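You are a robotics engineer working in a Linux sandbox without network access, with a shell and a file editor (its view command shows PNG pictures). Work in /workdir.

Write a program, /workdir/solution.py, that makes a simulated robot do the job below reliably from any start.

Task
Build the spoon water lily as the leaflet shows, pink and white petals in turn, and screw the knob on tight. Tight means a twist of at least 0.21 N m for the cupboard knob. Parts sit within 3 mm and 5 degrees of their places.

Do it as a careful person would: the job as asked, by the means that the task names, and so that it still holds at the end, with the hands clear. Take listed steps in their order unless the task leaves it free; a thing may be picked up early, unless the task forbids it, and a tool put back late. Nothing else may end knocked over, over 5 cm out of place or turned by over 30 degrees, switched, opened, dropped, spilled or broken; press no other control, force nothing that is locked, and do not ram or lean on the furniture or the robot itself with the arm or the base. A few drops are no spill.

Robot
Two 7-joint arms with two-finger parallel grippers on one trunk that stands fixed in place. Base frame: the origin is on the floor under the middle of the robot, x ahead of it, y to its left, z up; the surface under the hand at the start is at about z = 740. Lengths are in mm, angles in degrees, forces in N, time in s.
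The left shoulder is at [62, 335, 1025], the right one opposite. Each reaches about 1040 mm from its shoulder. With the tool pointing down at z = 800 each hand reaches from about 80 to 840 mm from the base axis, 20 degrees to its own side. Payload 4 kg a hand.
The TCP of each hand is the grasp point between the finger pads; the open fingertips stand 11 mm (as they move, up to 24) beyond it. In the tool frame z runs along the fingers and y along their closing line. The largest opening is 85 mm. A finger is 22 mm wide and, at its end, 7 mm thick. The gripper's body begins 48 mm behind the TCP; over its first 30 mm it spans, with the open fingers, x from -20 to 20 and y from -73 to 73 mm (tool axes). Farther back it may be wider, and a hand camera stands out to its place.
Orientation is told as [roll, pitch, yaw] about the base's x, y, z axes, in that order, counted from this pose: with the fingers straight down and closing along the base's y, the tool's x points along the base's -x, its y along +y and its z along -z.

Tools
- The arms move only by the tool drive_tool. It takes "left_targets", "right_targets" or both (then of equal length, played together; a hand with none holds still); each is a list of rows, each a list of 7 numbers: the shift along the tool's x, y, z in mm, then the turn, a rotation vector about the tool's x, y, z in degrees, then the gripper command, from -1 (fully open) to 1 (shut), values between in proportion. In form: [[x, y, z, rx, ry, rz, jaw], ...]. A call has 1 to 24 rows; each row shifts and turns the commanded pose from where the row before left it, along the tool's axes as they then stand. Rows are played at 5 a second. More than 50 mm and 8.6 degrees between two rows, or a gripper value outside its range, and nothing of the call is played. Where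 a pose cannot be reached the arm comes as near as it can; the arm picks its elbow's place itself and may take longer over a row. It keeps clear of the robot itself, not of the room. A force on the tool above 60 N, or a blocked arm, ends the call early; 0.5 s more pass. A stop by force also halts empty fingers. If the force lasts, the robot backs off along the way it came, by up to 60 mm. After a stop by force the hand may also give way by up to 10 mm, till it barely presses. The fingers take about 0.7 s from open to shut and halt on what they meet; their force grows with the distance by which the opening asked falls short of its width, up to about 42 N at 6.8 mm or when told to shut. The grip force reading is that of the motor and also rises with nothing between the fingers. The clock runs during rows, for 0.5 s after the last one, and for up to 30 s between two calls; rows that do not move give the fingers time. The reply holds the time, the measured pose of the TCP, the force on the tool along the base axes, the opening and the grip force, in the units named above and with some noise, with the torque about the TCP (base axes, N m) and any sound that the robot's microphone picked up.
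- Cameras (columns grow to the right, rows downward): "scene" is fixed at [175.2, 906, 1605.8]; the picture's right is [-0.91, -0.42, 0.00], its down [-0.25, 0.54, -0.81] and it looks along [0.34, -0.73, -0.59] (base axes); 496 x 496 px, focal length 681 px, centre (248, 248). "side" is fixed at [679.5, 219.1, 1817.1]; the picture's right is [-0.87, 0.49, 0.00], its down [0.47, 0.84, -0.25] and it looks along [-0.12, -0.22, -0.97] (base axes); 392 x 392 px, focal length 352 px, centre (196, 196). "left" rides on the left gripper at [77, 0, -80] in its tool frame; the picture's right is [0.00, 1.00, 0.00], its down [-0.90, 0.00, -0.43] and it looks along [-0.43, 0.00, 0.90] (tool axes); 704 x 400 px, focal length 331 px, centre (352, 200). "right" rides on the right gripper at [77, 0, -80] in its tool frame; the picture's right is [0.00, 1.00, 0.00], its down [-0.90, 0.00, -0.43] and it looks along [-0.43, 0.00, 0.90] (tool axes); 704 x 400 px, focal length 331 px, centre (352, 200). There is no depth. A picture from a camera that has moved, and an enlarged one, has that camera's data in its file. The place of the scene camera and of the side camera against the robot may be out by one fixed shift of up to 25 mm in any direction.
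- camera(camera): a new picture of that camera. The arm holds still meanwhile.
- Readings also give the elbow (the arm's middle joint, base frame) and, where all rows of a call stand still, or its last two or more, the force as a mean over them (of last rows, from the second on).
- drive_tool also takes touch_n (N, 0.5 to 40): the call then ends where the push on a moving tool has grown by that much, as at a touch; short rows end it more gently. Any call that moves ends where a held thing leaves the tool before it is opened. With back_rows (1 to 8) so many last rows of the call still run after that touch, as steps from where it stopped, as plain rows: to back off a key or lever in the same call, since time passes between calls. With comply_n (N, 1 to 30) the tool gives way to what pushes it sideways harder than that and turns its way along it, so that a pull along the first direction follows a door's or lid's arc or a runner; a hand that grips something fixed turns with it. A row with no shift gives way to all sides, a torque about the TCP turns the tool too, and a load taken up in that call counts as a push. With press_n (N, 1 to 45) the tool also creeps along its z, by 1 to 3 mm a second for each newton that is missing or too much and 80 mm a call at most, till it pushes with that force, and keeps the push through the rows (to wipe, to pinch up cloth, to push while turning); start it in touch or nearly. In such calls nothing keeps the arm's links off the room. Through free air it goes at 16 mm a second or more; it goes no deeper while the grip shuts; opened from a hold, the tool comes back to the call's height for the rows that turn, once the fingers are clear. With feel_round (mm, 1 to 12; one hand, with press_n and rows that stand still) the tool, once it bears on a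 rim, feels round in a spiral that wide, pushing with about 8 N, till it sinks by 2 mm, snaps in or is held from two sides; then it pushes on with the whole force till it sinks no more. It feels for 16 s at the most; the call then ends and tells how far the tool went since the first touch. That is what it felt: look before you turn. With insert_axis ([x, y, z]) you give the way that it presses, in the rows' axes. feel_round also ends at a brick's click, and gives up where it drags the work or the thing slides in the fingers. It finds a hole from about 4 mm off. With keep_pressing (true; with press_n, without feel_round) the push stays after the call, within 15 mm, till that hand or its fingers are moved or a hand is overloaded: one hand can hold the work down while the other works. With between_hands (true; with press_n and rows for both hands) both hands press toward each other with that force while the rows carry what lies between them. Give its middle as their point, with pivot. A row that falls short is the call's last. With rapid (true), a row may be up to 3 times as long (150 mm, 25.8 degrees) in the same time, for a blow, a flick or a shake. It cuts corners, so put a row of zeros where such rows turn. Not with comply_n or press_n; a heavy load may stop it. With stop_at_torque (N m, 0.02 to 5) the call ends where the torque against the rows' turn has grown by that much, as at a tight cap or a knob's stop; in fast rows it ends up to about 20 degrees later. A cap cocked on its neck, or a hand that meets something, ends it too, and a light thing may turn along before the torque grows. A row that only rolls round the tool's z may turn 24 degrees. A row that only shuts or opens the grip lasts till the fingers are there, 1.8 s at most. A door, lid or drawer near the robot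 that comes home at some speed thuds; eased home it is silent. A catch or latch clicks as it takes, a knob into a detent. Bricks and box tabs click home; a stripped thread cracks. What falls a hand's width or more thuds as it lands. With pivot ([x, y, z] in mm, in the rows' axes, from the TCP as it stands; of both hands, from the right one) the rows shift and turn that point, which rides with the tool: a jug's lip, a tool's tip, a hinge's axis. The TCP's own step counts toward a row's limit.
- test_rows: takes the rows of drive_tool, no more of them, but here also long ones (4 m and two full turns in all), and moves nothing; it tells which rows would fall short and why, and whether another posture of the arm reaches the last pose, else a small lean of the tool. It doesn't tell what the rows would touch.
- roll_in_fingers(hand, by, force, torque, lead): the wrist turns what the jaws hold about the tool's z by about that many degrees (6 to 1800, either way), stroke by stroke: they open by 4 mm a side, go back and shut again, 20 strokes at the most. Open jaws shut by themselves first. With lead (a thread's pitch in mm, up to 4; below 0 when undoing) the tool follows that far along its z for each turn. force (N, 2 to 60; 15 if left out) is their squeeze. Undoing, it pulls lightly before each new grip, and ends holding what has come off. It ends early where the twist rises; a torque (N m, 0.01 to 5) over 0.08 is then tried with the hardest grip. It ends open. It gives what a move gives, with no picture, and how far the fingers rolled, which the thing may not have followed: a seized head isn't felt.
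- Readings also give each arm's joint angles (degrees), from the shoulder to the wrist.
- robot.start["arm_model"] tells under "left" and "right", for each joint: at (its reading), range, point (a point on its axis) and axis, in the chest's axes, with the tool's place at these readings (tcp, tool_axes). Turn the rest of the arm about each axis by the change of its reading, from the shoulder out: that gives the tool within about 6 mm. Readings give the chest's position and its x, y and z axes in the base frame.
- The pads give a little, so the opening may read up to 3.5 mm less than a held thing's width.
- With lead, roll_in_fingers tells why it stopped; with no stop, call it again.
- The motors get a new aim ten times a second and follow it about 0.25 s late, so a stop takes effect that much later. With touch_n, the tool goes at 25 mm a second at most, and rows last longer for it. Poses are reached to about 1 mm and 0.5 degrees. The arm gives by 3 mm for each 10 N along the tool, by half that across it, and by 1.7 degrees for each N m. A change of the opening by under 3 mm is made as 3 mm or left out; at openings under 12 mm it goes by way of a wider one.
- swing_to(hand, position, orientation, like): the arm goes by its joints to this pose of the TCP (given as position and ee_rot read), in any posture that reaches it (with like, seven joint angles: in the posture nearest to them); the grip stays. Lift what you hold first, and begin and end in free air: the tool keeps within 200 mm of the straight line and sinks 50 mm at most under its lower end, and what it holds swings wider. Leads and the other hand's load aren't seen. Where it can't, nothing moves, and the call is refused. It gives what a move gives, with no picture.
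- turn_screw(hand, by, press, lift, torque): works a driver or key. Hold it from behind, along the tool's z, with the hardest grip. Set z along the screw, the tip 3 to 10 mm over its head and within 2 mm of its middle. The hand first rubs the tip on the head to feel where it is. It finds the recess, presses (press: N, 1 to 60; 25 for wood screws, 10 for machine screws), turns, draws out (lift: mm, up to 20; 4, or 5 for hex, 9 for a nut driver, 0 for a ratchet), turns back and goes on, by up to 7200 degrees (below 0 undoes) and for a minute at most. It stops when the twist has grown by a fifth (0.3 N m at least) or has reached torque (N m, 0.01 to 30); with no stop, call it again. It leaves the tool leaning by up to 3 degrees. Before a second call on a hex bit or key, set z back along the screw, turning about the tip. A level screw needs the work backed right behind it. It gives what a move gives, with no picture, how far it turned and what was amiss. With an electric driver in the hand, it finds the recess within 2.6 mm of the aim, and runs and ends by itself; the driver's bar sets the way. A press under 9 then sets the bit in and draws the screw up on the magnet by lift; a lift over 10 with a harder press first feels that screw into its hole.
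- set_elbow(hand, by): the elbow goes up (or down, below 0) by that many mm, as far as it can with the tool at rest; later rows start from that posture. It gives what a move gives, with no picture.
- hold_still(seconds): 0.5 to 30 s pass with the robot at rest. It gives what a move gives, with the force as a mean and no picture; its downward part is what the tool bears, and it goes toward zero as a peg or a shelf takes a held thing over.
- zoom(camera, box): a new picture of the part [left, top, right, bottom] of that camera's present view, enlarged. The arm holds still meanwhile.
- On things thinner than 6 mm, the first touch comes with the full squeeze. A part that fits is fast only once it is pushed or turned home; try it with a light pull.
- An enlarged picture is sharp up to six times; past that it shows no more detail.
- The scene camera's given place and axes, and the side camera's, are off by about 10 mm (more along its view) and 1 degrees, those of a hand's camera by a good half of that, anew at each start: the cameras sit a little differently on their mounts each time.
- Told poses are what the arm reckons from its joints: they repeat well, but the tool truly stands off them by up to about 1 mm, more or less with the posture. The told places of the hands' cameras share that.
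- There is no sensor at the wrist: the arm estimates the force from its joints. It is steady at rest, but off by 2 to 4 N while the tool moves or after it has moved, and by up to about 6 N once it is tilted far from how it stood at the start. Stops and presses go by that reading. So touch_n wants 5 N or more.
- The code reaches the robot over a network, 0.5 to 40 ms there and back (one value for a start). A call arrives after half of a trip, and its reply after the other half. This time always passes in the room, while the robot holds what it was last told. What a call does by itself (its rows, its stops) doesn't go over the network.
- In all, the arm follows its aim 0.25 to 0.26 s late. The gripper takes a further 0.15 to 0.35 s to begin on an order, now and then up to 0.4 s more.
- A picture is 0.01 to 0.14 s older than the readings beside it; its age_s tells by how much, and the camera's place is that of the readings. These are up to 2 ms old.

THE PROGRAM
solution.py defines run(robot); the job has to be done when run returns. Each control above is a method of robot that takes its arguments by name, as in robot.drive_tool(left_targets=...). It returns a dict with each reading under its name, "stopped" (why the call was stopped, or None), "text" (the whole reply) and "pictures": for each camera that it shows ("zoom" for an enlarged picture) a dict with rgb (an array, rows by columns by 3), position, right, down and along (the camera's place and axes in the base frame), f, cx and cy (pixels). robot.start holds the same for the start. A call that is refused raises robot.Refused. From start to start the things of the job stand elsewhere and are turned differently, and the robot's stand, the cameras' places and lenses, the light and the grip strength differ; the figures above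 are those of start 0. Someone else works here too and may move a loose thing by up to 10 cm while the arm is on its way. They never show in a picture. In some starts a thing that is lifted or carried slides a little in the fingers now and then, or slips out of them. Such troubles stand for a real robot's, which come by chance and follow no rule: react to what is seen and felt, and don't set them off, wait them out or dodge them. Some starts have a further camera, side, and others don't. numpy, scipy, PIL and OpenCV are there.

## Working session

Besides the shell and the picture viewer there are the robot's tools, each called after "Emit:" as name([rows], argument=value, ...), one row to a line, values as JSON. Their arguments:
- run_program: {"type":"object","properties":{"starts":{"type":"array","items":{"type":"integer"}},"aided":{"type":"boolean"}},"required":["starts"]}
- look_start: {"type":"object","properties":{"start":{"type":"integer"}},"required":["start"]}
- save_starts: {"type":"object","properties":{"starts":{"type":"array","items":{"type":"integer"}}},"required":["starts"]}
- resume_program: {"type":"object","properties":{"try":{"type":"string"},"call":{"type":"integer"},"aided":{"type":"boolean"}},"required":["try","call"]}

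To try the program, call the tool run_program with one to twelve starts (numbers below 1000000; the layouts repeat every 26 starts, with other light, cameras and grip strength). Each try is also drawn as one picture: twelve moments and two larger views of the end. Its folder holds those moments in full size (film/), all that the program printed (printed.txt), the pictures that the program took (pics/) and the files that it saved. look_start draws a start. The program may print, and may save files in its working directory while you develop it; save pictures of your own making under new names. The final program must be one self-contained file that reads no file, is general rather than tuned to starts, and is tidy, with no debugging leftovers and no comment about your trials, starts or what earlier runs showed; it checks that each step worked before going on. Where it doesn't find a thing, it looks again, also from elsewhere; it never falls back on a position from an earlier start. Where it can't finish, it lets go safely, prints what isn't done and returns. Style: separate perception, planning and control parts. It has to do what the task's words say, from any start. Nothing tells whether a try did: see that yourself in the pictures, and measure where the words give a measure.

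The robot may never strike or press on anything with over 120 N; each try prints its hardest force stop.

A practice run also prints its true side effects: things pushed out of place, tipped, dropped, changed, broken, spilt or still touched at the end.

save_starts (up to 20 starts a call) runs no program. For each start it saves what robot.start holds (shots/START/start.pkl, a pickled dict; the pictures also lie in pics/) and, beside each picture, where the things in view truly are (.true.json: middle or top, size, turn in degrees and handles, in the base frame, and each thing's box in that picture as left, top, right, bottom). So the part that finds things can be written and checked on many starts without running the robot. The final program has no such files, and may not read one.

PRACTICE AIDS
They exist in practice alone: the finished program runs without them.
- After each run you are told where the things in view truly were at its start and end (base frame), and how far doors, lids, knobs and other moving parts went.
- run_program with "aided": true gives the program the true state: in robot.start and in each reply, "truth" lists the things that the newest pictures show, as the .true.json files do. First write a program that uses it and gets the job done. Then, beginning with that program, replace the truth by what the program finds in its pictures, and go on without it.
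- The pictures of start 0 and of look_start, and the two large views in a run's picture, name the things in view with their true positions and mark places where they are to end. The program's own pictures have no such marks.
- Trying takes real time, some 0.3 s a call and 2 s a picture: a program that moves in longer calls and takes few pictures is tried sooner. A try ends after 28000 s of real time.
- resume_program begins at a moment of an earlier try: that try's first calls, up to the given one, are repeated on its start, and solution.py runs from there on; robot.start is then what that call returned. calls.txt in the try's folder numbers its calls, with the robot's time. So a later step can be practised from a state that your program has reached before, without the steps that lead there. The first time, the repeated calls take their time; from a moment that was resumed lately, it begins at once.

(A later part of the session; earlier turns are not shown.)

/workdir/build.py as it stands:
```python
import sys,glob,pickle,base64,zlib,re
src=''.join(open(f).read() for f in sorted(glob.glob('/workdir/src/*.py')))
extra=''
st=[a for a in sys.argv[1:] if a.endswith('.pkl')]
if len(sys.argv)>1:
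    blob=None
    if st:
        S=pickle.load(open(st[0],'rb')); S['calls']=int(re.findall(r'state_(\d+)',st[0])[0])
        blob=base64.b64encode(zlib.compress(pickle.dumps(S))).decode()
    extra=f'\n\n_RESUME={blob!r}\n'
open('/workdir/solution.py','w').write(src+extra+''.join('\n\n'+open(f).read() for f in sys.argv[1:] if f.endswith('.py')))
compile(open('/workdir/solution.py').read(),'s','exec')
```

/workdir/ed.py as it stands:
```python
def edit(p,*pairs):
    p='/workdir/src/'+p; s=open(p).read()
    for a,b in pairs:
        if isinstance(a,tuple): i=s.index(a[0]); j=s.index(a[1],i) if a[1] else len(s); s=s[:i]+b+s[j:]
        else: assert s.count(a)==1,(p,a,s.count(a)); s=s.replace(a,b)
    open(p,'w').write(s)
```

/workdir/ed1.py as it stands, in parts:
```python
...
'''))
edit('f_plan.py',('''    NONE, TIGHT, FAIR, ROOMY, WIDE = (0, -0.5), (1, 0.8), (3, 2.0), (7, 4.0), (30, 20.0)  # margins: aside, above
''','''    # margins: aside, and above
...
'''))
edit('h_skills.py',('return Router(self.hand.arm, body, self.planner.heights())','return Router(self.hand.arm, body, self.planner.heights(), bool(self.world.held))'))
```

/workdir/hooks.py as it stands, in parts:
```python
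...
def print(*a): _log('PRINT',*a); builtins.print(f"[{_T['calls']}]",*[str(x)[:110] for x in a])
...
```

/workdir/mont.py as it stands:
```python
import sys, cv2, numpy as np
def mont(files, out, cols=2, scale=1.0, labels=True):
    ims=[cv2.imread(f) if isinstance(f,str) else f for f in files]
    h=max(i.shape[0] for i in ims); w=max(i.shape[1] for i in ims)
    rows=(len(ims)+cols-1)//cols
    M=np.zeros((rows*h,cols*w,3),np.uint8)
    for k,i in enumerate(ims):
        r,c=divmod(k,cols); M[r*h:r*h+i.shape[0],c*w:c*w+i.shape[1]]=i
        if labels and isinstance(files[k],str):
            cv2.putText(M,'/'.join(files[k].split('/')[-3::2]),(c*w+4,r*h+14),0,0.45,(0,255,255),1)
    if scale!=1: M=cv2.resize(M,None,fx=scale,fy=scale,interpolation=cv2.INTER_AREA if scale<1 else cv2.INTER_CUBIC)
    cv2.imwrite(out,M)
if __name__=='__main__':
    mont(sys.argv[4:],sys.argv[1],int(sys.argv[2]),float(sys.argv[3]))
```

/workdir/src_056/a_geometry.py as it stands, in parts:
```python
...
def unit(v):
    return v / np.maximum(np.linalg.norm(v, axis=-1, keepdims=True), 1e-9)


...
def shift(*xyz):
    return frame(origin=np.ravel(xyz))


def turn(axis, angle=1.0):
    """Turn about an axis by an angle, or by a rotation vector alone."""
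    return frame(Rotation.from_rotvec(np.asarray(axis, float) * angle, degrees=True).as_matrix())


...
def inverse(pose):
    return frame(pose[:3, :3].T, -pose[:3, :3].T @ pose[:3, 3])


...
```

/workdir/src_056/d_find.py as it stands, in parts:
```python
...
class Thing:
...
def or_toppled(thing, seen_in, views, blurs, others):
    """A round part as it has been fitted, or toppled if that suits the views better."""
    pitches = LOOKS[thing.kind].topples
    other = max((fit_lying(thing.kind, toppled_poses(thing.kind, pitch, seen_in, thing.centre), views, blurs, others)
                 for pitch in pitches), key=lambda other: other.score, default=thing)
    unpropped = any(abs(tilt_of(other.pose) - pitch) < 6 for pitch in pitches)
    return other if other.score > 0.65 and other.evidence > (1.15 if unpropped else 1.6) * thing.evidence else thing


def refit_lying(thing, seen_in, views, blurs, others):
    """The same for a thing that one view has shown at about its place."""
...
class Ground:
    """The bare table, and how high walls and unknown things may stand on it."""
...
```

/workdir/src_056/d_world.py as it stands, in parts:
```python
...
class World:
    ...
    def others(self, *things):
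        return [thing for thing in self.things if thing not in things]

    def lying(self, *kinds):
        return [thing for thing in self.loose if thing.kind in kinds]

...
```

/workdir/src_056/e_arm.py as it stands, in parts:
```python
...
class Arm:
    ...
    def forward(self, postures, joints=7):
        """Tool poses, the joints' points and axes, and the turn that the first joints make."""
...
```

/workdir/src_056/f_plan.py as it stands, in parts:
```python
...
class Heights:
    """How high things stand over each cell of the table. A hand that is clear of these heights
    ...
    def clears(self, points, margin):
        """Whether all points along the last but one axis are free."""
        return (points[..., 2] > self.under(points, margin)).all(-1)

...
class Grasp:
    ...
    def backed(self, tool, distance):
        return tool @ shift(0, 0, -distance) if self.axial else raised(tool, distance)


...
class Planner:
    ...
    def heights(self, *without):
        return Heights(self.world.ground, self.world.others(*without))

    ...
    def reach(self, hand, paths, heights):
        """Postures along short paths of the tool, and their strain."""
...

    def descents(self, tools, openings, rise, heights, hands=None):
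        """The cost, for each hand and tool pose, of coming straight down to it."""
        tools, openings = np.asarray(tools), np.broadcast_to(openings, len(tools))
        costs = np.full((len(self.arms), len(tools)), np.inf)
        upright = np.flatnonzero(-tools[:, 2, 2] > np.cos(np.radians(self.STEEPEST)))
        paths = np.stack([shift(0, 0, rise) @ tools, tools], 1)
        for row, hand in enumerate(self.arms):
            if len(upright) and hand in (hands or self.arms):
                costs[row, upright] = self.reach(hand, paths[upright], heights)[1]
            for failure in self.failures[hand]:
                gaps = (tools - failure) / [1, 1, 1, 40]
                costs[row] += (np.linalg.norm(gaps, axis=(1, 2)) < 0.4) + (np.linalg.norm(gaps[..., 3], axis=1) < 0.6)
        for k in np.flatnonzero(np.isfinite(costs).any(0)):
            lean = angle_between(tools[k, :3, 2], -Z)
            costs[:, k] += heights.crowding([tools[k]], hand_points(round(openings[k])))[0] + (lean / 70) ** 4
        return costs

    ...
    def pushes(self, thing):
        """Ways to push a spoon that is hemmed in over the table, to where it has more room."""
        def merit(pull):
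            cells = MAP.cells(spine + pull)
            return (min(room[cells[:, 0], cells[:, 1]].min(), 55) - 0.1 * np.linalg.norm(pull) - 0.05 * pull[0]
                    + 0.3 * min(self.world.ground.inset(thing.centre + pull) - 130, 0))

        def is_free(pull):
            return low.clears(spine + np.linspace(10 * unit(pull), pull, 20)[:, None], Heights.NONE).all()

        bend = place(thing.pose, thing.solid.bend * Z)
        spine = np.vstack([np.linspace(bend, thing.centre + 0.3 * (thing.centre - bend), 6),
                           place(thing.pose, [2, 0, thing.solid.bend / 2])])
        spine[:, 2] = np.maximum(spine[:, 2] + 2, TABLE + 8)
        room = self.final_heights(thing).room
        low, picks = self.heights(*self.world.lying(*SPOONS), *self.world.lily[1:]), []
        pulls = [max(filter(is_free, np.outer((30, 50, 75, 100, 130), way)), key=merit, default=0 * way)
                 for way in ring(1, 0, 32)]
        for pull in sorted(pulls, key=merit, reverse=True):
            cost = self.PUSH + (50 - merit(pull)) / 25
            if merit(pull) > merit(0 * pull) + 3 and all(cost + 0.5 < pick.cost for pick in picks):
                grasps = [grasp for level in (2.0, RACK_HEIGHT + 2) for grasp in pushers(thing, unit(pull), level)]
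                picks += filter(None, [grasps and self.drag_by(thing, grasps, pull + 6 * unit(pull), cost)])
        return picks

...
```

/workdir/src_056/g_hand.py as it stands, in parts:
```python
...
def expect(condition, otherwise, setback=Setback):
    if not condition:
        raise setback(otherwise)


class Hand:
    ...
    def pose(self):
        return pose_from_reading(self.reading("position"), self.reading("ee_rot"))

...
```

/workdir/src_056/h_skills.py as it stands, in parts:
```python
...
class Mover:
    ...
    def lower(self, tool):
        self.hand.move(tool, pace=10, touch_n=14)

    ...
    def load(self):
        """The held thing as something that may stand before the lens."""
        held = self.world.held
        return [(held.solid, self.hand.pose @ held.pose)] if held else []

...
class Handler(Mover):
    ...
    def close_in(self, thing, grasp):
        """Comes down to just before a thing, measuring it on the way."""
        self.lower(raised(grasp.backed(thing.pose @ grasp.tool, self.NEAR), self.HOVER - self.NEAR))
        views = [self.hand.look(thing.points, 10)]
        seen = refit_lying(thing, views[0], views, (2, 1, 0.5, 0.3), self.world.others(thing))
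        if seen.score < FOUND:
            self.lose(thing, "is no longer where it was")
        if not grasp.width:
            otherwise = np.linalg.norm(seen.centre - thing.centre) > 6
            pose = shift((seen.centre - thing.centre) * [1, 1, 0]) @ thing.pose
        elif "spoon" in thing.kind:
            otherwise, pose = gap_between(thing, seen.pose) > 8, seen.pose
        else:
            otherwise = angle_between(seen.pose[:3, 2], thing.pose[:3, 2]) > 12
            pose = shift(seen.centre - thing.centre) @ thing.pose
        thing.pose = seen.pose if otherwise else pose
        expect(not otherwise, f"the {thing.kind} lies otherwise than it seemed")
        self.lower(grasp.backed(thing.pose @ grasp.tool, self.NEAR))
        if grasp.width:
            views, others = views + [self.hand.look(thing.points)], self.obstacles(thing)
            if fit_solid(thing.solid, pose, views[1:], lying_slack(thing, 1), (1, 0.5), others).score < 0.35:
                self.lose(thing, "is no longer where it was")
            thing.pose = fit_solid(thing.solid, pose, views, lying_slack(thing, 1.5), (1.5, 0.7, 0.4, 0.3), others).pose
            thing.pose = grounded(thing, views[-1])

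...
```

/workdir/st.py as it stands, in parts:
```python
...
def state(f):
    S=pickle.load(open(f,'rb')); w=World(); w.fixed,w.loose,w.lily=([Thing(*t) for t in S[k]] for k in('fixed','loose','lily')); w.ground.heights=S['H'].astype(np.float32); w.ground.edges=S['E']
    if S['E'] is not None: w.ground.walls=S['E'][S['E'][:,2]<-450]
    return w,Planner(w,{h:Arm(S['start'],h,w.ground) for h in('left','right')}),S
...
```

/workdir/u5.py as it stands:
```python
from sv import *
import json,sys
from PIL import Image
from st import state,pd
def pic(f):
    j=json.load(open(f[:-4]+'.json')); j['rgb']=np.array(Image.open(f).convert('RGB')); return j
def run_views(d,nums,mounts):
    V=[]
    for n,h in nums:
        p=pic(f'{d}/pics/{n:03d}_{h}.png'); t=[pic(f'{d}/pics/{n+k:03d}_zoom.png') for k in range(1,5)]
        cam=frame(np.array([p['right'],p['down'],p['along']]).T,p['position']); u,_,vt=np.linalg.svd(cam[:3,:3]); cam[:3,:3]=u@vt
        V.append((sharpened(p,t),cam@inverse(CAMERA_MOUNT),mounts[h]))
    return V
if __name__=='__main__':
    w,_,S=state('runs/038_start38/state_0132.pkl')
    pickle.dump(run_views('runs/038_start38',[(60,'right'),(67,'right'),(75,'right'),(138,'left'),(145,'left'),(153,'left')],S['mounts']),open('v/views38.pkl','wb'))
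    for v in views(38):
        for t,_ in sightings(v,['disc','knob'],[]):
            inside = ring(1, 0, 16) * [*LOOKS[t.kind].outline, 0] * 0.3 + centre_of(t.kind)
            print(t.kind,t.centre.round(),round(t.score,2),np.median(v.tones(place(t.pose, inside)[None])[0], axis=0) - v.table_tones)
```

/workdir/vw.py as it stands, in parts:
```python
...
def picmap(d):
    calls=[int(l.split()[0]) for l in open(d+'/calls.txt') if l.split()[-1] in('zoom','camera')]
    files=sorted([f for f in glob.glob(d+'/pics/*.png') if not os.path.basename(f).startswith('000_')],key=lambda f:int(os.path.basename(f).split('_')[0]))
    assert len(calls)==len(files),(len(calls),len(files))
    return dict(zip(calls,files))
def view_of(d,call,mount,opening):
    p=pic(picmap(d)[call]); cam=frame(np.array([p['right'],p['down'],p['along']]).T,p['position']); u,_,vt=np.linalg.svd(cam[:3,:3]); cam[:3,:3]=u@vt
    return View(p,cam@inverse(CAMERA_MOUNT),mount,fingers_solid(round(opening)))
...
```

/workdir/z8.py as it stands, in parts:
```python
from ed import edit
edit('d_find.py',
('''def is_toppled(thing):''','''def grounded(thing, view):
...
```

View /workdir/v/o.png

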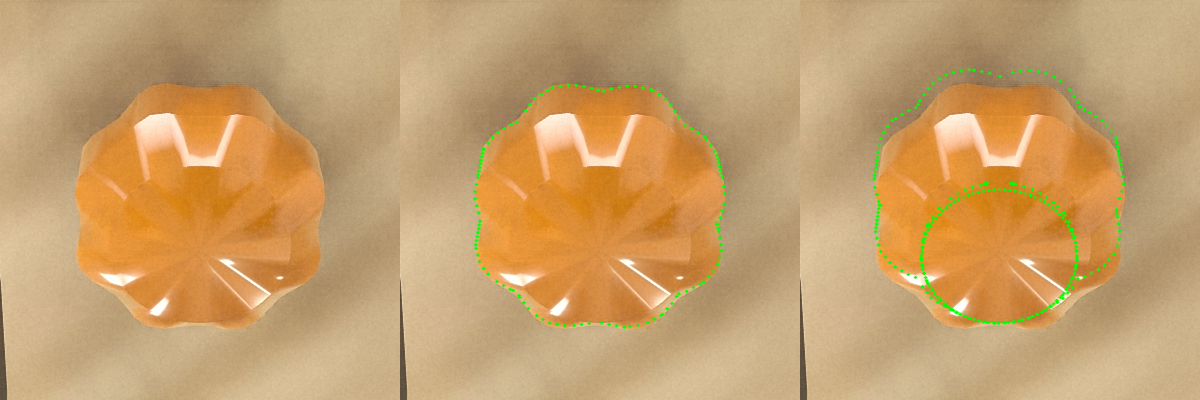

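View /workdir/v/o2.png

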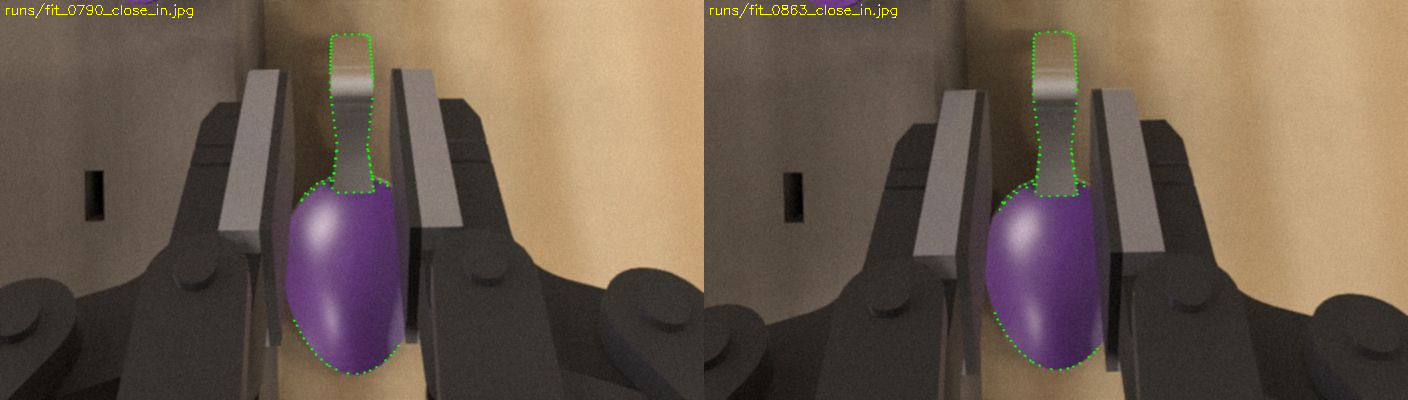

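```bash
cd /workdir && python - <<'E'
from ed import edit
edit('d_find.py',("""    return other if other.score > 0.65 and other.evidence > (1.15 if unpropped else 1.6) * thing.evidence else thing
""","""    better = other.evidence > (1.15 if unpropped else 1.6) * thing.evidence
    return other if better and other.score > max(0.65, thing.score - 0.05) else thing
"""))
edit('h_skills.py',("""        self.lower(grasp.backed(thing.pose @ grasp.tool, self.NEAR))
""","""        near = grasp.backed(thing.pose @ grasp.tool, self.NEAR)
        expect(self.planner.reaches(self.hand.name, near), f"the arm has no room to take the {thing.kind} so")
        self.lower(near)
"""))
edit('f_plan.py',("""    def descents(self, tools""","""    def reaches(self, hand, tool):
        return np.isfinite(self.reach(hand, [[tool]], self.heights())[1][0])

    def descents(self, tools"""))
E
python build.py hooks.py; cat > d10.py <<'E'
from vw import *
b=(2,1,.5,.3)
for d,call,hand in (('runs/056_start171',1197,'right'),('runs/055_start155',1537,'right'),('runs/053_start155',1595,'left')):
    w,_,S=state(f"{d}/state_{call:04d}.pkl"); t,=w.lying('knob'); others=w.others(t)
    try: calls=[x for x in picmap(d) if call<x][:2]
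    except Exception as e: print(d,e); continue
    v=view_of(d,calls[-1],S['mounts'][hand],43); r=refit_lying(t,v,[v],b,others); print(d,pd(r.pose),r.score,r.evidence)
w,P,S=state('runs/056_start174/state_1087.pkl')
print(P.reaches('right',P.arms['right'].forward(np.array([[-20,69,-4,37,-11,64,68.]]))[0][0]),P.reaches('right',P.arms['right'].forward(np.array([[-10,69,-4,37,-11,64,68.]]))[0][0]))
E
python d10.py; cat y3.py | head -20; python d1.py runs/056* 2>&1 | tail -20 | cut -c1-200
```

```text
runs/056_start171 [509.7 -28.  741.7] yaw45.3 tilt0.0 0.7499594301015278 30.49505047238639
runs/055_start155 (465, 44)
runs/053_start155 [398.3   1.6 768.1] yaw178.5 tilt180.0 0.803000295252867 78.17407617523968
False True
from u5 import *
import re,os
def view_at(d,n,mount,opening):
    f=[x for x in glob.glob(f'{d}/pics/{n:03d}_*.png')][0]; p=pic(f)
    cam=frame(np.array([p['right'],p['down'],p['along']]).T,p['position']); u,_,vt=np.linalg.svd(cam[:3,:3]); cam[:3,:3]=u@vt
    return View(p,cam@inverse(CAMERA_MOUNT),mount,fingers_solid(opening))
if __name__=='__main__':
  for d in sys.argv[1:]:
    L=open(d+'/log.txt').read().split('\n'); nums=sorted(int(os.path.basename(f).split('_')[0]) for f in glob.glob(d+'/pics/*.png'))
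    for i,l in enumerate(L):
        m=re.match(r'\[(\d+) \d+s\] TAKE (\w+) (disc|knob|large hub|small hub) \[(.*?)\].* w(\d+) ',l)
        if not m: continue
        c=[x for x in L[i+1:i+4] if 'close_in d=' in x]
        if not c: continue
        n=int(c[0][1:].split()[0]); w,_,S=state(f'{d}/state_{int(m[1]):04d}.pkl'); t,=w.lying(m[3])
        k=None
        for x in nums:
            f=glob.glob(f'{d}/pics/{x:03d}_zoom.json')
            if not f or x<n*0.9 or x<200: continue
            j=json.load(open(f[0])); r=t.middle-j['position']; z=r@j['along']
053_start156  pink spoon  10 drive  3              from [ 408. -120.] tcp [ 427. -103.  811.] -> [ 402. -129.  740.   23.] d=37
053_start156  white spoon 10 drive  3 'thud'       from [862. 134.] tcp [841. 146. 808.] -> [875.  92. 745.  27.] d=64
053_start158  teaspoon    8  swing    'thud, thud' from [ 720. -187.] tcp [ 339. -109.  906.] -> None
053_start158  pink spoon  10 drive  3              from [498. 116.] tcp [472. 100. 809.] -> [508. 119. 741.  24.] d=41
053_start159  teaspoon    8  drive  3              from [ 570. -114.] tcp [ 566. -140.  810.] -> [622. -79. 741.  29.] d=83
053_start161  teaspoon    8  drive  4 'thud'       from [405.  54.] tcp [387.  37. 910.] -> [484.  59. 740.  26.] d=99
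053_start162  tin         4  drive  4              from [ 520. -130.] tcp [555. -80. 905.] -> [ 517. -134.  740.    0.] d=66
053_start162  pink spoon  10 swing    'thud'       from [606. 505.] tcp [593. 457. 912.] -> [771. 453. 741.  25.] d=178
053_start162  pink spoon  10 drive  3              from [771. 453.] tcp [748. 452. 812.] -> [783. 456. 740.  22.] d=35
053_start167  teaspoon    8  swing    'thud'       from [773.  60.] tcp [602. -79. 942.] -> [534.  -3. 741.  30.] d=102
056_start169  pink spoon  10 swing    'thud'       from [490. 170.] tcp [505. 198. 900.] -> [642.  65. 740.  23.] d=191
056_start169  pink spoon  10 swing                 from [402. 163.] tcp [391. 152. 832.] -> [348. 175. 762. 167.] d=48
056_start170  pink spoon  10 swing                 from [858. 307.] tcp [786. 166. 857.] -> [869. 207. 740.  24.] d=92
056_start170  teaspoon    8  swing                 from [ 644. -395.] tcp [ 641. -390.  840.] -> [ 566. -339.  741.   30.] d=90
056_start171  small hub   24 drive  3              from [ 534. -379.] tcp [ 533. -379.  827.] -> [ 532. -381.  740.    0.] d=2
056_start171  teaspoon    8  swing                 from [ 781. -338.] tcp [ 785. -345.  842.] -> [ 697. -300.  740.   28.] d=99
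056_start172  white spoon 10 drive  3              from [466.   0.] tcp [488.  -7. 811.] -> [452.   1. 741.  24.] d=36
056_start179  pink spoon  10 drive  3              from [643. 608.] tcp [632. 585. 810.] -> [650. 619. 740.  24.] d=38
056_start179  teaspoon    8  swing                 from [642. -21.] tcp [621.  -3. 841.] -> [ 680. -110.  740.   29.] d=122
056_start179  teaspoon    8  drive  2              from [734. -48.] tcp [733. -25. 856.] -> [ 768. -194.  742.   30.] d=173
```

```bash
cd /workdir && cat src/b_models.py | sed -n '60,148p'; ls runs/053_start156/state_* | tail -4; tail -22 runs/053_start156/log.txt | cut -c1-160; cat hm.py | head -20
```

```text
def rack_solid(length, columns, pitch, slot_width):
    places = [shift(x, (k - (columns - 1) / 2) * pitch, RACK_HEIGHT) for k in range(columns) for x in (-12, 12)]
    block = corners([-40, 40], [-length / 2, length / 2], [0, RACK_HEIGHT])
    return Solid([Convex(block, "grey")], [slot_mark(pose, slot_width) for pose in places])


def tin_solid():
    """A fluted wall round a floor with a hole."""
    rim = ring(1, TIN_HEIGHT, 160)
    rim[:, :2] *= 56.0 + 1.1 * np.cos(np.linspace(0, 40 * np.pi, 160, endpoint=False))[:, None]
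    stave = [(r, side * r * 0.268, z) for r, z in ((42, 0), (43, 0), (52, 15.3), (53, 15.3)) for side in (-1, 1)]
    wall = [Convex(place(turn(Z, angle), stave)) for angle in range(0, 360, 30)]
    marks = [Mark(rim, "green"), Mark(ring(43.2, TIN_FLOOR, 48), "plain"), Mark(ring(3.5, TIN_FLOOR, 24), "plain")]
    return Solid(wall + [lathe([(43, 0), (43, TIN_FLOOR - 0.2)], count=12)], marks)


def knob_solid():
    """Eight lobes on a short foot."""
    profile = [(7.6, 6), (16.1, 11.8), (16.2, 19.5), (11.6, 24.8), (2, KNOB_HEIGHT)]
    bar = np.vstack([ring(radius, z, 24) * [1, 0.62, 1] for radius, z in profile])
    return Solid([Convex(place(turn(Z, angle), bar), "orange", 170) for angle in np.arange(22.5, 180, 45)]
                 + [lathe([(9, 0), (9, 1.6), (6.5, 6.5)], "orange")], [underside_mark(9, 0, "plain")])


def leaflet_solid():
    """A leaning board on a prop. The origin is under the middle of its lower edge."""
    board = place(shift(0, 0, 9) @ turn(Y, 31), corners([0, 2], [-210, 210], [0, 297]))
    prop = np.vstack([board + [3, 0, -2], corners([5, 190], [-210, 210], [0, 7])]) * [1, 0.995, 1]
    return Solid([Convex(board, "paper", 170), Convex(prop)])


TABLE = 740.0
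ROOM = np.array([[100.0, -900.0], [1100.0, 900.0]])
ROD_TOP, STAND_SEAT, RACK_HEIGHT = 111.0, 22.0, 22.5
TIN_FLOOR, TIN_HEIGHT, DISC_HEIGHT, KNOB_HEIGHT = 2.0, 16.0, 12.3, 26.0

SOUP_SPOON = dict(width=10.0, bend=20.0, stem=28.6, waist=(15.5, 7.1), bowl=(25.5, 55.8, 37.6, 7.5, 1.0))
SHAPES = {
    "stand": Solid([lathe([(59.7, 0), (59.7, 10.5), (56.4, 13)], "black", 48), lathe([(25, 2), (25, STAND_SEAT)]),
                    lathe([(3, 5), (3, ROD_TOP - 1.2), (1.8, ROD_TOP)], "steel", 12)]),
    "tin": tin_solid(),
    "large hub": Hub(38.0, 15.0, 32.0, 8, 30.0, 11.0),
    "small hub": Hub(28.0, 12.0, 43.0, 6, 20.0, 9.0),
    "disc": Solid([lathe([(26, 0), (26, DISC_HEIGHT - 1.1), (24.9, DISC_HEIGHT)], "yellow", 48)],
                  [Mark(ring(3.5, DISC_HEIGHT, 24), "plain"), underside_mark(3.5, DISC_HEIGHT - 1.6, "plain"),
                   underside_mark(24.5, 0)]),
    "knob": knob_solid(),
    "pink spoon": Spoon("pink", **SOUP_SPOON),
    "white spoon": Spoon("white", **SOUP_SPOON),
    "teaspoon": Spoon("purple", 8.0, 19.3, 20.9, (11.8, 5.6), (18.0, 41.5, 27.9, 5.3, 0.7)),
    "long rack": rack_solid(230, 4, 60, 11),
    "short rack": rack_solid(146, 3, 52, 9),
    "leaflet": leaflet_solid(),
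    "finished lily": Solid([lathe([(112, 0), (112, 70), (26, 130)])]),
}

CAMERA_MOUNT = shift(77, 0, -80) @ turn(Y, -25.4) @ turn(Z, 90)
WIDEST = 85.0


def fingertip(opening):
    """How far the fingertips stand beyond the TCP; they swing forward as they close."""
    return float(np.sqrt(57.5 ** 2 - (opening / 2 - 5.6) ** 2) - 33.0)


def prism(half_depth, outline):
    return np.array([(x, y, z) for x in (-half_depth, half_depth) for y, z in outline], float)


@functools.cache
def fingers_solid(opening):
    inner, tip = opening / 2, fingertip(opening)
    swing = opening / WIDEST
    one_side = [corners([-11, 11], [inner, inner + 7], [tip - 38, tip]),
                prism(8, [(inner + 6, tip - 7), (inner + 10, tip - 7), (inner + 13, tip - 15),
                          (inner + 13, tip - 40), (inner + 6, tip - 40)]),
                prism(15, [(inner + 1, tip - 38), (inner + 14, tip - 36), (inner + 33, tip - 41),
                           (65 + 5 * swing, -58 - 25 * swing), (58 + 5 * swing, -72 - 21 * swing), (30, -88)]),
                prism(20, [(inner + 2, tip - 50), (inner + 13, tip - 44), (20, -84), (7, -78)])]
    return Solid([Convex(points * [1, side, 1]) for points in one_side for side in (-1, 1)])


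HAND_BODY = Solid([
    Convex(prism(15, [(-17, -48), (17, -48), (-42, -80), (42, -80), (-36, -97), (36, -97)])),
    lathe([(40, -96), (40, -260)], count=12), lathe([(45, -250), (62, -290), (62, -330), (45, -360)], count=12),
    Convex(corners([-56, -30], [-17, 17], [-119, -78])),
    Convex(place(CAMERA_MOUNT, corners([-20, 20], [-15, 15], [-29, -3]))),
    Convex(np.vstack([corners([35], [-8, 8], [-125, -113]), corners([72], [-8, 8], [-109, -97])])),
    Convex(corners([30, 81], [-46, 46], [-161, -135]))])
runs/053_start156/state_0923.pkl
runs/053_start156/state_0940.pkl
runs/053_start156/state_0957.pkl
runs/053_start156/state_0960.pkl
[906 1270s]    review +white spoon [874.7  91.9 746.2] yaw142.7 tilt28.3 s0.84
[906 1270s]    look_over [829. 133. 752.] []  cpu6
[906 1270s]    LOSE white spoon [874.7  91.9 746.2] yaw142.7 tilt28.3 opening 85.1
[906 1270s] PRINT Trying again: the white spoon can't be taken as it seems to lie.
[906 1270s]    at left [28. 53.  2. 44. 19. 69. 15.] [750.  88. 959.] open 85.1
[923 1288s]    review +white spoon [875.1  91.8 746.3] yaw143.1 tilt28.9 s0.84
[923 1288s]    look_over [829. 133. 752.] []  cpu6
[923 1288s]    LOSE white spoon [875.1  91.8 746.3] yaw143.1 tilt28.9 opening 85.1
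[923 1288s] PRINT Trying again: the white spoon can't be taken as it seems to lie.
[923 1288s]    at left [27. 53.  1. 44. 19. 69. 15.] [750.  88. 959.] open 85.1
[940 1306s]    review +white spoon [875.3  91.9 746.5] yaw143.1 tilt28.7 s0.84
[940 1306s]    look_over [830. 133. 752.] []  cpu5
[940 1306s]    LOSE white spoon [875.3  91.9 746.5] yaw143.1 tilt28.7 opening 85.1
[940 1306s] PRINT Trying again: the white spoon can't be taken as it seems to lie.
[940 1306s]    at left [27. 53.  0. 44. 20. 69. 15.] [750.  89. 959.] open 85.1
[957 1324s]    review +white spoon [875.1  92.1 746.2] yaw143.1 tilt28.8 s0.84
[957 1324s]    look_over [830. 133. 752.] []  cpu5
[957 1324s]    LOSE white spoon [875.1  92.1 746.2] yaw143.1 tilt28.8 opening 85.1
[957 1324s] PRINT Trying again: the white spoon can't be taken as it seems to lie.
[957 1324s]    at left [27. 53.  1. 44. 20. 69. 15.] [750.  88. 959.] open 85.1
[958 1331s] PRINT Stopped: a step keeps failing. Not built in: white spoon, small hub, teaspoon, disc, knob.
[960 1336s] END cpu 226
from st import *
import glob,sys
ims=[]
for d in sys.argv[1:]:
    f=d if d.endswith('.pkl') else sorted(glob.glob(d+'/state_*.pkl'))[-1]
    w,P,S=state(f); H=P.heights().top
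    im=cv2.applyColorMap(np.clip(np.sqrt(H/250)*255,0,255).astype(np.uint8),cv2.COLORMAP_TURBO)
    im[w.ground.inset(MAP.points(0))<0]//=2
    im=cv2.resize(im[::-1,::-1][:, 200:1700].copy(),None,fx=.5,fy=.5,interpolation=cv2.INTER_AREA)
    cv2.putText(im,f[5:],(4,14),0,.5,(255,255,255),1); ims.append(im)
while len(ims)%2: ims.append(ims[0]*0)
cv2.imwrite('v/hm.jpg',np.vstack([np.hstack(ims[i:i+2]) for i in range(0,len(ims),2)]))
```

```bash
cd /workdir && cat src/d_world.py; ls runs/053_start156/pics | tail -12
```

```text
# ======================================================================================
# Perception: what is known of the table
# ======================================================================================

class World:
    """The loose things, the lily as far as it is built, and what else stands in the way."""

    def __init__(self):
        self.fixed, self.loose, self.lily, self.ground = [], [], [], Ground()
        self.held = None        # the thing in the fingers, in the tool's frame
        self.vanished = []      # things that a new look did not find at their places
        self.moved = collections.defaultdict(lambda: np.zeros(3))       # how far the hands have moved each kind

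    @property
    def things(self):
        return self.fixed + self.loose + self.lily

    @property
    def crown(self):
        """The topmost of the parts on the rod."""
        return [thing for thing in self.lily if "spoon" not in thing.kind][-1]

    def others(self, *things):
        return [thing for thing in self.things if thing not in things]

    def lying(self, *kinds):
        return [thing for thing in self.loose if thing.kind in kinds]

    def built(self, *kinds):
        return [thing for thing in self.lily if thing.kind in kinds]

    def petals_of(self, part):
        return [thing for thing in self.lily if "spoon" in thing.kind and hub_for(thing.kind) == part.kind]

    def forget(self, thing):
        self.loose = [other for other in self.loose if other is not thing]

    def missing(self):
        known = [thing.kind for thing in [*self.things, self.held] if thing]
        return [kind for kind, looks in LOOKS.items() if known.count(kind) < looks.count]

    def survey(self, views):
        """Takes in views that cover the whole table."""
        self.fixed = find_leaflet(views) or self.fixed
        self.review(views)
        self.ground.measure(views, self.things)

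    def review(self, views):
        """Follows the things in new views: forgets those that have left, and adds those newly seen."""
        if self.lily and self.seen_at(self.crown, views) is None:
            self.follow_lily(views)
        for thing in list(self.loose):
            pose = self.seen_at(thing, views)
            if pose is None:
                self.loose.remove(thing)
                self.vanished.append(thing)
            elif gap_between(thing, pose) > 4:
                thing.pose = settled(thing.kind, pose)
        kinds = self.missing()
        if kinds:
            found = [(thing, view) for view in views for thing, view in sightings(view, kinds, self.things)
                     if not self.may_deceive(thing)]
            for thing in merged(found, views, self.things):
                self.loose.append(thing)
                self.ground.explain(thing)

    def may_deceive(self, thing):
        """Whether a doubtful sighting is at a place where such sightings have come to nothing."""
        return thing.score < SURE and sum(other.kind == thing.kind and np.linalg.norm(other.centre - thing.centre) < 60
                                          for other in self.vanished) > 2

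    def seen_at(self, thing, views):
        """A thing's pose as far as the views tell, or None if it is no longer at its place."""
        others = as_obstacles(self.others(thing))
        views = [view for view in views if view.shows(thing.points, others).mean() > 0.8]
        if not views:
            return thing.pose
        fit = fit_solid(thing.solid, thing.pose, views, lying_slack(thing, 1.5), (2, 1.2, 0.9), others, 2.0)
        return fit.pose if fit.score > 0.4 and gap_between(thing, fit.pose) < 7 else None

    def follow_lily(self, views, load=()):
        """Looks for the lily round its last place; returns whether it is found."""
        crown = self.crown
        spots = [spot for spot, _ in TopView(views, crown.centre[2]).spot(crown.kind, LOOKS[crown.kind].outline)
                 if np.linalg.norm(spot - crown.centre) < 140]
        guesses = [shift(spot - crown.centre) @ crown.pose @ turn(Z, angle - LOOKS[crown.kind].turns[-1] / 2)
                   for spot in spots[:3] for angle in LOOKS[crown.kind].turns]
        fit = best_fit(crown.solid, [crown.pose, *guesses], views, lying_slack(crown, 4), (5, 2, 1.2, 0.8),
                       [*as_obstacles(self.others(*self.lily)), *load])
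        if fit.score > FOUND:
            alike = len(crown.solid.slots) if self.petals_of(crown) else 1
            motions = [fit.pose @ turn(Z, 360 / alike * k) @ inverse(crown.pose) for k in range(alike)]
            motion = max(motions, key=lambda motion: self.petals_seen(motion, views))
            for thing in self.lily:
                thing.pose = motion @ thing.pose
        return fit.score > FOUND

    def petals_seen(self, motion, views):
        """How often a petal shows its colour at the place where this motion of the lily takes it."""
        return sum(has_colour(petal.kind, view, motion @ petal.pose, LOOKS[petal.kind].outline)
                   for petal in self.petals_of(self.crown) for view in views)

    def move_lily(self, part, pose):
        """The lily follows one of its parts to a new place; a hub's petals also turn with it."""
        riders = [part, *self.petals_of(part)]
        turned, moved = pose @ inverse(part.pose), shift((pose - part.pose)[:3, 3])
        for thing in self.lily:
            thing.pose = (turned if thing in riders else moved) @ thing.pose
987_zoom.json
987_zoom.png
991_left.json
991_left.png
992_zoom.json
992_zoom.png
993_zoom.json
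993_zoom.png
994_zoom.json
994_zoom.png
995_zoom.json
995_zoom.png
```

```bash
cd /workdir && cat > d11.py <<'E'
from vw import *
d='runs/053_start156'; pm=picmap(d); ks=[k for k in pm if k>941 and 'left' in pm[k]]; print(ks,[pm[k] for k in ks])
mont([pm[k] for k in ks[-2:]],'v/o.png',2,1) if 0 else None
cv2.imwrite('v/o.png',np.hstack([cv2.imread(pm[k]) for k in ks[-2:]]))
w,P,S=state(d+'/state_0940.pkl'); print([(t.kind,pd(t.pose)) for t in w.fixed])
for f in sorted(glob.glob('runs/056_*')):
    w,P,S=state(sorted(glob.glob(f+'/state_*'))[0]); L=w.fixed[0].pose
    near=[(t.kind[:4],(inverse(L)@np.r_[t.centre,1])[:2].round().tolist()) for t in w.loose if 'rack' not in t.kind and (lambda p:p[0]>-50 and abs(p[1])<290)(inverse(L)@np.r_[t.centre,1])]
    print(f[-3:],pd(L),near)
E
python d11.py
```

```text
[945, 953] ['runs/053_start156/pics/1000_left.png', 'runs/053_start156/pics/1008_left.png']
[('leaflet', '[ 770.4 -105.   739.3] yaw1.3 tilt0.0')]
168 [ 781.8 -150.8  738.1] yaw0.1 tilt0.4 [('teas', [-27.0, 109.0])]
169 [780.6   0.4 737.6] yaw0.2 tilt0.5 [('whit', [-6.0, 278.0]), ('disc', [72.0, -274.0]), ('pink', [-30.0, -17.0])]
170 [ 778.9 -149.8  737.6] yaw-0.0 tilt0.1 [('teas', [-24.0, -23.0]), ('teas', [45.0, -253.0])]
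171 [781.9  -0.4 737. ] yaw0.0 tilt0.5 [('teas', [17.0, -259.0])]
172 [776.1 -98.9 738.7] yaw-4.1 tilt0.0 [('whit', [23.0, 282.0]), ('knob', [71.0, -287.0])]
173 [785.3 -19.7 738. ] yaw1.7 tilt0.2 [('teas', [45.0, -280.0])]
174 [829.8  -0.  738.1] yaw-0.2 tilt0.4 []
175 [776.4  83.6 737.5] yaw-3.2 tilt0.4 []
176 [780.4 -49.5 737.4] yaw0.2 tilt0.4 [('teas', [-44.0, 149.0]), ('pink', [30.0, 262.0])]
177 [780.1 -49.1 737.6] yaw0.1 tilt0.3 [('disc', [14.0, -279.0]), ('teas', [-47.0, -124.0])]
178 [773.1 -17.1 736.7] yaw-0.6 tilt0.4 []
179 [786.4  39.7 736.6] yaw0.1 tilt0.4 []
```

View /workdir/v/o.png

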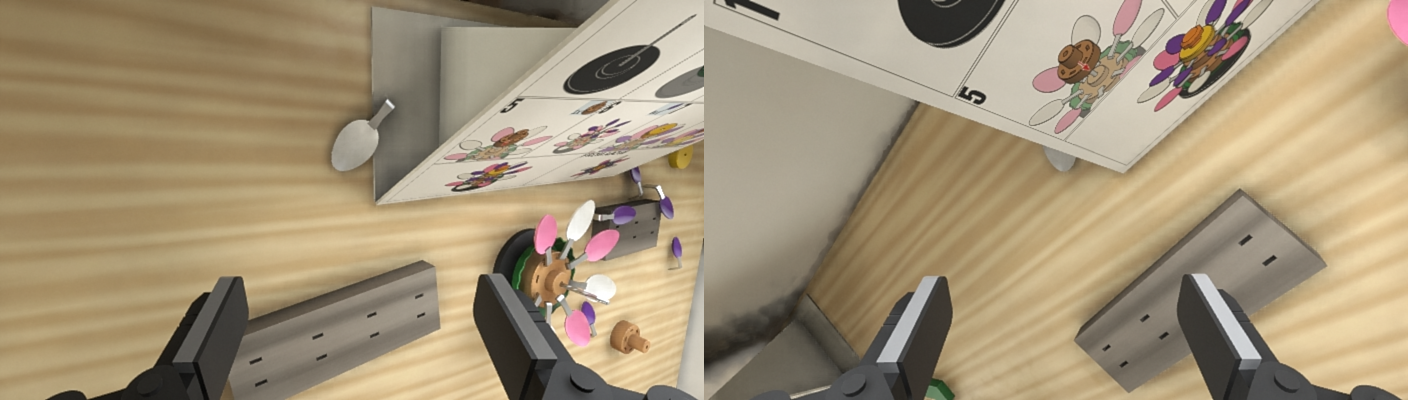

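```bash
cd /workdir && python - <<'E'
from ed import edit
edit('f_plan.py',("""            return low.clears(spine + np.linspace(10 * unit(pull), pull, 20)[:, None], Heights.NONE).all()
""","""            return low.clears(in_the_open + np.linspace(10 * unit(pull), pull, 20)[:, None], Heights.NONE).all()
"""),("""        pulls = [max(filter(is_free""","""        in_the_open = spine[Heights(Ground(), self.world.fixed).clears(spine[:, None], Heights.FAIR)]
        pulls = [max(filter(is_free"""))
E
python build.py hooks.py; grep -n 'TAKE\|+white' runs/053_start156/log.txt | sed -n '8,16p' | cut -c1-170; ls runs/053_start156/state_07*; cat > d11.py <<'E'
from st import *
import time
w,P,S=state('runs/053_start156/state_0940.pkl')
th=Thing('white spoon',shift(875.3,91.9,746.5)@turn(Z,143.1)@turn(Y,28.7)); w.loose.append(th)
t=time.time()
for p in P.pushes(th): T=th.pose@p.grasp.tool; print(p.hand,p.cost,p.pull,T[:3,3],T[:3,2],T[:3,1])
print(time.time()-t)
E
python d11.py
```

```text
75:[418 646s] TAKE left pink spoon [775.3 219.7 740.4] yaw109.4 tilt22.8 pitch25 roll-0 w10 lean48 direct slot 0 cost 1.5
79:[431 678s] TAKE right white spoon [537.4 -37.  740.2] yaw-146.7 tilt22.6 pitch-0 roll-0 w10 lean23 direct slot 1 cost 1.6
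91:[478 737s] TAKE left pink spoon [774.3 222.6 740.3] yaw109.9 tilt13.3 pitch25 roll-0 w10 lean38 direct slot 0 cost 2.7
96:[489 756s] TAKE left pink spoon [773.9 224.8 740.3] yaw110.0 tilt8.5 pitch25 roll-0 w10 lean32 direct slot 0 cost 3.3
100:[498 769s] TAKE left pink spoon [631.8 333.1 740.2] yaw-172.0 tilt23.5 pitch20 roll-0 w10 lean44 direct slot 0 cost 1.9
111:[550 839s] TAKE left white spoon [677.8 250.3 753.2] yaw-108.8 tilt14.8 pitch-15 roll-0 w10 lean3 direct slot 3 cost 3.7
123:[592 892s] TAKE left pink spoon [773.9 218.9 740.9] yaw110.4 tilt22.5 pitch-20 roll-0 w10 lean3 RELAY slot 2 cost 1.7
131:[642 954s] TAKE right pink spoon [ 408.5 -120.1  740.8] yaw45.0 tilt23.4 pitch5 roll-0 w10 lean28 direct slot 2 cost 0.7
138:[676 996s] TAKE right pink spoon [ 401.5 -129.3  740.2] yaw44.8 tilt23.4 pitch5 roll-0 w10 lean28 direct slot 2 cost 1.4
runs/053_start156/state_0718.pkl
runs/053_start156/state_0736.pkl
runs/053_start156/state_0755.pkl
runs/053_start156/state_0772.pkl
runs/053_start156/state_0789.pkl
left 8.735095886153358 [-103.96   20.68    0.  ] [863.5  129.41 768.61] [ 0.42 -0.42 -0.81] [-0.87  0.08 -0.49]
4.796173334121704
```

```bash
cd /workdir && sed -n '150,175p' runs/053_start156/log.txt | cut -c1-150; python - <<'E'
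import pickle
S=pickle.load(open('/workdir/runs/053_start156/state_0755.pkl','rb')); print([k for k,_,_ in S['loose']],S['hand'])
E
python build.py hooks.py runs/053_start156/state_0755.pkl
```

```text
[732 1083s]    close_in d=[-1.22  0.31 -0.67] r=[ 2.2 -0.4  0.9] score 0.77 n178 
[736 1087s]    call drive_tool {} stopped: stopped in row 3 (left hand): the held thing left the tool {'heard': 'thud'} [841.0, 146.1, 808.4] [3.6, -1
[736 1088s] PRINT Trying again: a move was stopped: stopped in row 3 (left hand): the held thing left the tool; the commanded pose is now the measured
[736 1088s]    at left [  2.  64.  -7.  56. -29.  35.  35.] [841. 146. 808.] open 0.0
[755 1102s]    review +white spoon [875.3  92.1 744.8] yaw142.3 tilt27.4 s0.84
[755 1102s]    look_over [805. 151. 750.] []  cpu6
[755 1102s]    LOSE white spoon [875.3  92.1 744.8] yaw142.3 tilt27.4 opening 85.1
[755 1102s] PRINT Trying again: the white spoon can't be taken as it seems to lie.
[755 1102s]    at left [27. 48.  1. 55. 21. 63. 13.] [726. 106. 957.] open 85.1
[772 1120s]    review +white spoon [875.   92.1 746.2] yaw143.0 tilt28.7 s0.84
[772 1120s]    look_over [830. 133. 751.] []  cpu6
[772 1120s]    LOSE white spoon [875.   92.1 746.2] yaw143.0 tilt28.7 opening 85.1
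[772 1120s] PRINT Trying again: the white spoon can't be taken as it seems to lie.
[772 1120s]    at left [28. 53.  1. 44. 19. 69. 15.] [750.  88. 958.] open 85.1
[789 1139s]    review +white spoon [875.2  92.2 746.4] yaw143.1 tilt28.9 s0.84; ~teaspoon d=[ 3.2  -0.1  -2.58] r=[-0.5 -1.8  0.6]
[789 1139s]    look_over [829. 133. 752.] []  cpu6
[789 1139s]    LOSE white spoon [875.2  92.2 746.4] yaw143.1 tilt28.9 opening 85.1
[789 1139s] PRINT Trying again: the white spoon can't be taken as it seems to lie.
[789 1139s]    at left [28. 53.  1. 44. 19. 69. 15.] [750.  89. 959.] open 85.1
[806 1158s]    review +white spoon [874.9  92.1 746.2] yaw143.0 tilt28.6 s0.84
[806 1158s]    look_over [830. 133. 752.] []  cpu6
[806 1158s]    LOSE white spoon [874.9  92.1 746.2] yaw143.0 tilt28.6 opening 85.1
[806 1158s] PRINT Trying again: the white spoon can't be taken as it seems to lie.
[806 1158s]    at left [28. 53.  2. 44. 18. 69. 16.] [750.  88. 959.] open 85.1
[822 1176s]    review +white spoon [875.1  92.3 746.4] yaw143.2 tilt28.9 s0.84
[822 1176s]    look_over [829. 133. 752.] []  cpu6
['small hub', 'teaspoon', 'disc', 'long rack', 'teaspoon', 'teaspoon', 'teaspoon', 'teaspoon', 'short rack', 'teaspoon', 'knob'] left
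```

Emit:
resume_program(try="053_start156", call=755)

```text
start 156: the program ran to its end; ended at 1522 s after 252 calls; force stops 0; side effects: none; picture: runs/057_start156/film.png
truly, at the start (base frame, mm): lily stand middle [654.0, -133.0, 795.0], turned -77.0 degrees; tart tin middle [396.0, -260.0, 748.0], turned -119.0 degrees; large hub middle [503.0, -536.0, 756.0], turned 174.0 degrees; soup spoon middle [414.0, 233.0, 743.0], turned -74.0 degrees; soup spoon middle [589.0, 327.0, 743.0], turned -172.0 degrees; soup spoon middle [501.0, -61.0, 743.0], turned -147.0 degrees; soup spoon middle [524.0, 128.0, 743.0], turned -85.0 degrees; soup spoon middle [662.0, 211.0, 763.0], turned -110.0 degrees; soup spoon middle [759.0, 260.0, 743.0], turned 110.0 degrees; soup spoon middle [822.0, 147.0, 743.0], turned 163.0 degrees; soup spoon middle [736.0, 2.0, 743.0], turned 116.0 degrees; small hub middle [479.0, -406.0, 761.0], turned -51.0 degrees; teaspoon middle [729.0, -423.0, 760.0], turned -156.0 degrees; teaspoon middle [721.0, -294.0, 760.0], turned -86.0 degrees; teaspoon middle [868.0, -415.0, 742.0], turned 50.0 degrees; teaspoon middle [768.0, -370.0, 742.0], turned 12.0 degrees
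truly, at the end (base frame, mm): lily stand middle [654.0, -133.0, 795.0], turned -77.0 degrees; tart tin middle [654.0, -134.0, 770.0], turned -126.0 degrees; large hub middle [654.0, -133.0, 780.0], turned -14.0 degrees; soup spoon middle [587.0, -116.0, 787.0], turned 166.0 degrees; soup spoon middle [594.0, -168.0, 787.0], turned -149.0 degrees; soup spoon middle [636.0, -200.0, 787.0], turned -104.0 degrees; soup spoon middle [714.0, -98.0, 787.0], turned 31.0 degrees; soup spoon middle [721.0, -151.0, 787.0], turned -14.0 degrees; soup spoon middle [690.0, -193.0, 787.0], turned -59.0 degrees; soup spoon middle [840.0, 119.0, 744.0], turned 135.0 degrees; soup spoon middle [619.0, -73.0, 787.0], turned 121.0 degrees; small hub middle [479.0, -406.0, 761.0], turned -51.0 degrees; teaspoon middle [729.0, -423.0, 760.0], turned -156.0 degrees; teaspoon middle [721.0, -294.0, 760.0], turned -86.0 degrees; teaspoon middle [768.0, -370.0, 742.0], turned 12.0 degrees; teaspoon middle [614.0, -549.0, 742.0], turned 1.0 degrees
[830] Trying again: the white spoon lies otherwise than it seemed.
[836] Trying again: the white spoon is no longer where it was.
[845] Trying again: the white spoon lies otherwise than it seemed.
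[851] Trying again: the white spoon is no longer where it was.
[888] Trying again: the white spoon can't be taken as it seems to lie.
[903] Trying again: the white spoon can't be taken as it seems to lie.
[920] Trying again: the white spoon can't be taken as it seems to lie.
[937] Trying again: the white spoon can't be taken as it seems to lie.
[954] Trying again: the white spoon can't be taken as it seems to lie.
[971] Trying again: the white spoon can't be taken as it seems to lie.
[987] Trying again: the white spoon can't be taken as it seems to lie.
[1004] Trying again: the white spoon can't be taken as it seems to lie.
[1005] Stopped: a step keeps failing. Not built in: white spoon, small hub, teaspoon, disc, knob.
```

```bash
cd /workdir && head -44 runs/057*/log.txt | cut -c1-190; ls runs/057*/fit_*; python mont.py v/o.png 2 1 $(ls runs/057*/fit_* | head -6)
```

```text
[771 1114s]    look_over [526. 533. 740.] ['white spoon']  cpu7
[786 1129s]    review +white spoon [872.8  96.8 746. ] yaw141.6 tilt26.0 s0.83
[786 1129s]    look_over [622. 542. 740.] []  cpu7
[786 1129s] TAKE left white spoon [872.8  96.8 746. ] yaw141.6 tilt26.0 pitch11 roll3 w0 lean36 DRAG slot None cost 8.5
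[791 1153s]    review ~white spoon d=[-3.07  1.43 -1.74] r=[-0.3 -1.1 -0.1]
[795 1160s]    close_in d=[-1.08  0.42 -0.53] r=[0. 0. 0.] score 0.80 n144 
[804 1175s]    push pull [67.35 45.    0.  ]  
[822 1187s]    review +white spoon [880.9  85.4 743.4] yaw110.6 tilt25.9 s0.84
[822 1187s]    look_over [897. 178. 755.] []  cpu7
[822 1187s] TAKE left white spoon [880.9  85.4 743.4] yaw110.6 tilt25.9 pitch8 roll10 w0 lean36 DRAG slot None cost 8.5
[830 1212s]    close_in FAIL score 0.52 n27 [889.   93.8 764. ] yaw112.2 tilt15.3
[830 1212s] PRINT Trying again: the white spoon lies otherwise than it seemed.
[830 1212s]    at left [  3.  72.  -4.  36. -26.  47.  22.] [887. 151. 805.] open 0.0
[831 1215s] TAKE left white spoon [884.   96.5 754.8] yaw105.2 tilt5.7 pitch27 roll14 w0 lean36 DRAG slot None cost 8.3
[836 1236s]    review -white spoon [884.   96.5 754.8] yaw105.2 tilt5.7; +white spoon [881.8  87.  744.6] yaw108.7 tilt27.2 s0.83
[836 1236s] PRINT Trying again: the white spoon is no longer where it was.
[836 1236s]    at left [   6.   56.    2.   55.  -34.   45. -121.] [829. 138. 901.] open 0.0
[837 1239s] TAKE left white spoon [881.8  87.  744.6] yaw108.7 tilt27.2 pitch8 roll3 w0 lean36 DRAG slot None cost 9.1
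[845 1261s]    close_in FAIL score 0.53 n33 [889.2  97.  762.6] yaw111.4 tilt14.9
[845 1261s] PRINT Trying again: the white spoon lies otherwise than it seemed.
[845 1261s]    at left [  2.  72.  -5.  38. -27.  46.  12.] [884. 159. 804.] open 0.0
[846 1263s] TAKE left white spoon [884.5  99.6 755. ] yaw104.1 tilt7.0 pitch26 roll13 w0 lean36 DRAG slot None cost 7.8
[851 1282s]    review -white spoon [884.5  99.6 755. ] yaw104.1 tilt7.0; +white spoon [881.2  85.7 744.7] yaw109.9 tilt26.6 s0.83
[851 1282s] PRINT Trying again: the white spoon is no longer where it was.
[851 1282s]    at left [  6.  56.   0.  54. -32.  45. -33.] [831. 134. 899.] open 0.0
[852 1284s] TAKE left white spoon [881.2  85.7 744.7] yaw109.9 tilt26.6 pitch7 roll8 w0 lean36 DRAG slot None cost 9.5
[860 1307s]    close_in d=[0.66 0.48 0.37] r=[0. 0. 0.] score 0.80 n135 
[870 1324s]    push pull [-133.39   26.53    0.  ]  
[888 1339s]    review +white spoon [872.4  90.9 744.3] yaw136.6 tilt26.6 s0.84
[888 1339s]    look_over [723. 169. 752.] []  cpu7
[888 1339s]    LOSE white spoon [872.4  90.9 744.3] yaw136.6 tilt26.6 opening 85.1
[888 1339s] PRINT Trying again: the white spoon can't be taken as it seems to lie.
[888 1339s]    at left [ 35.  53.   0.  46.  29.  82. -36.] [670.  78. 953.] open 85.1
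[903 1362s]    review +white spoon [872.6  90.4 743.6] yaw136.4 tilt26.4 s0.83
[903 1362s]    look_over [825. 130. 752.] []  cpu7
[903 1362s]    LOSE white spoon [872.6  90.4 743.6] yaw136.4 tilt26.4 opening 85.1
[903 1362s] PRINT Trying again: the white spoon can't be taken as it seems to lie.
[903 1362s]    at left [ 36.  56.   2.  45.  31.  71. -38.] [733.  54. 944.] open 85.1
[920 1387s]    review +white spoon [872.   90.  743.9] yaw135.7 tilt26.1 s0.83
[920 1387s]    look_over [826. 130. 751.] []  cpu6
[920 1387s]    LOSE white spoon [872.   90.  743.9] yaw135.7 tilt26.1 opening 85.1
[920 1387s] PRINT Trying again: the white spoon can't be taken as it seems to lie.
[920 1387s]    at left [27. 52.  0. 45. 20. 69. 14.] [747.  86. 958.] open 85.1
[937 1410s]    review +white spoon [872.2  89.8 743.2] yaw135.9 tilt25.8 s0.83
runs/057_start156/fit_0795_close_in.jpg
runs/057_start156/fit_0830_close_in_FAIL.jpg
runs/057_start156/fit_0845_close_in_FAIL.jpg
runs/057_start156/fit_0860_close_in.jpg
```

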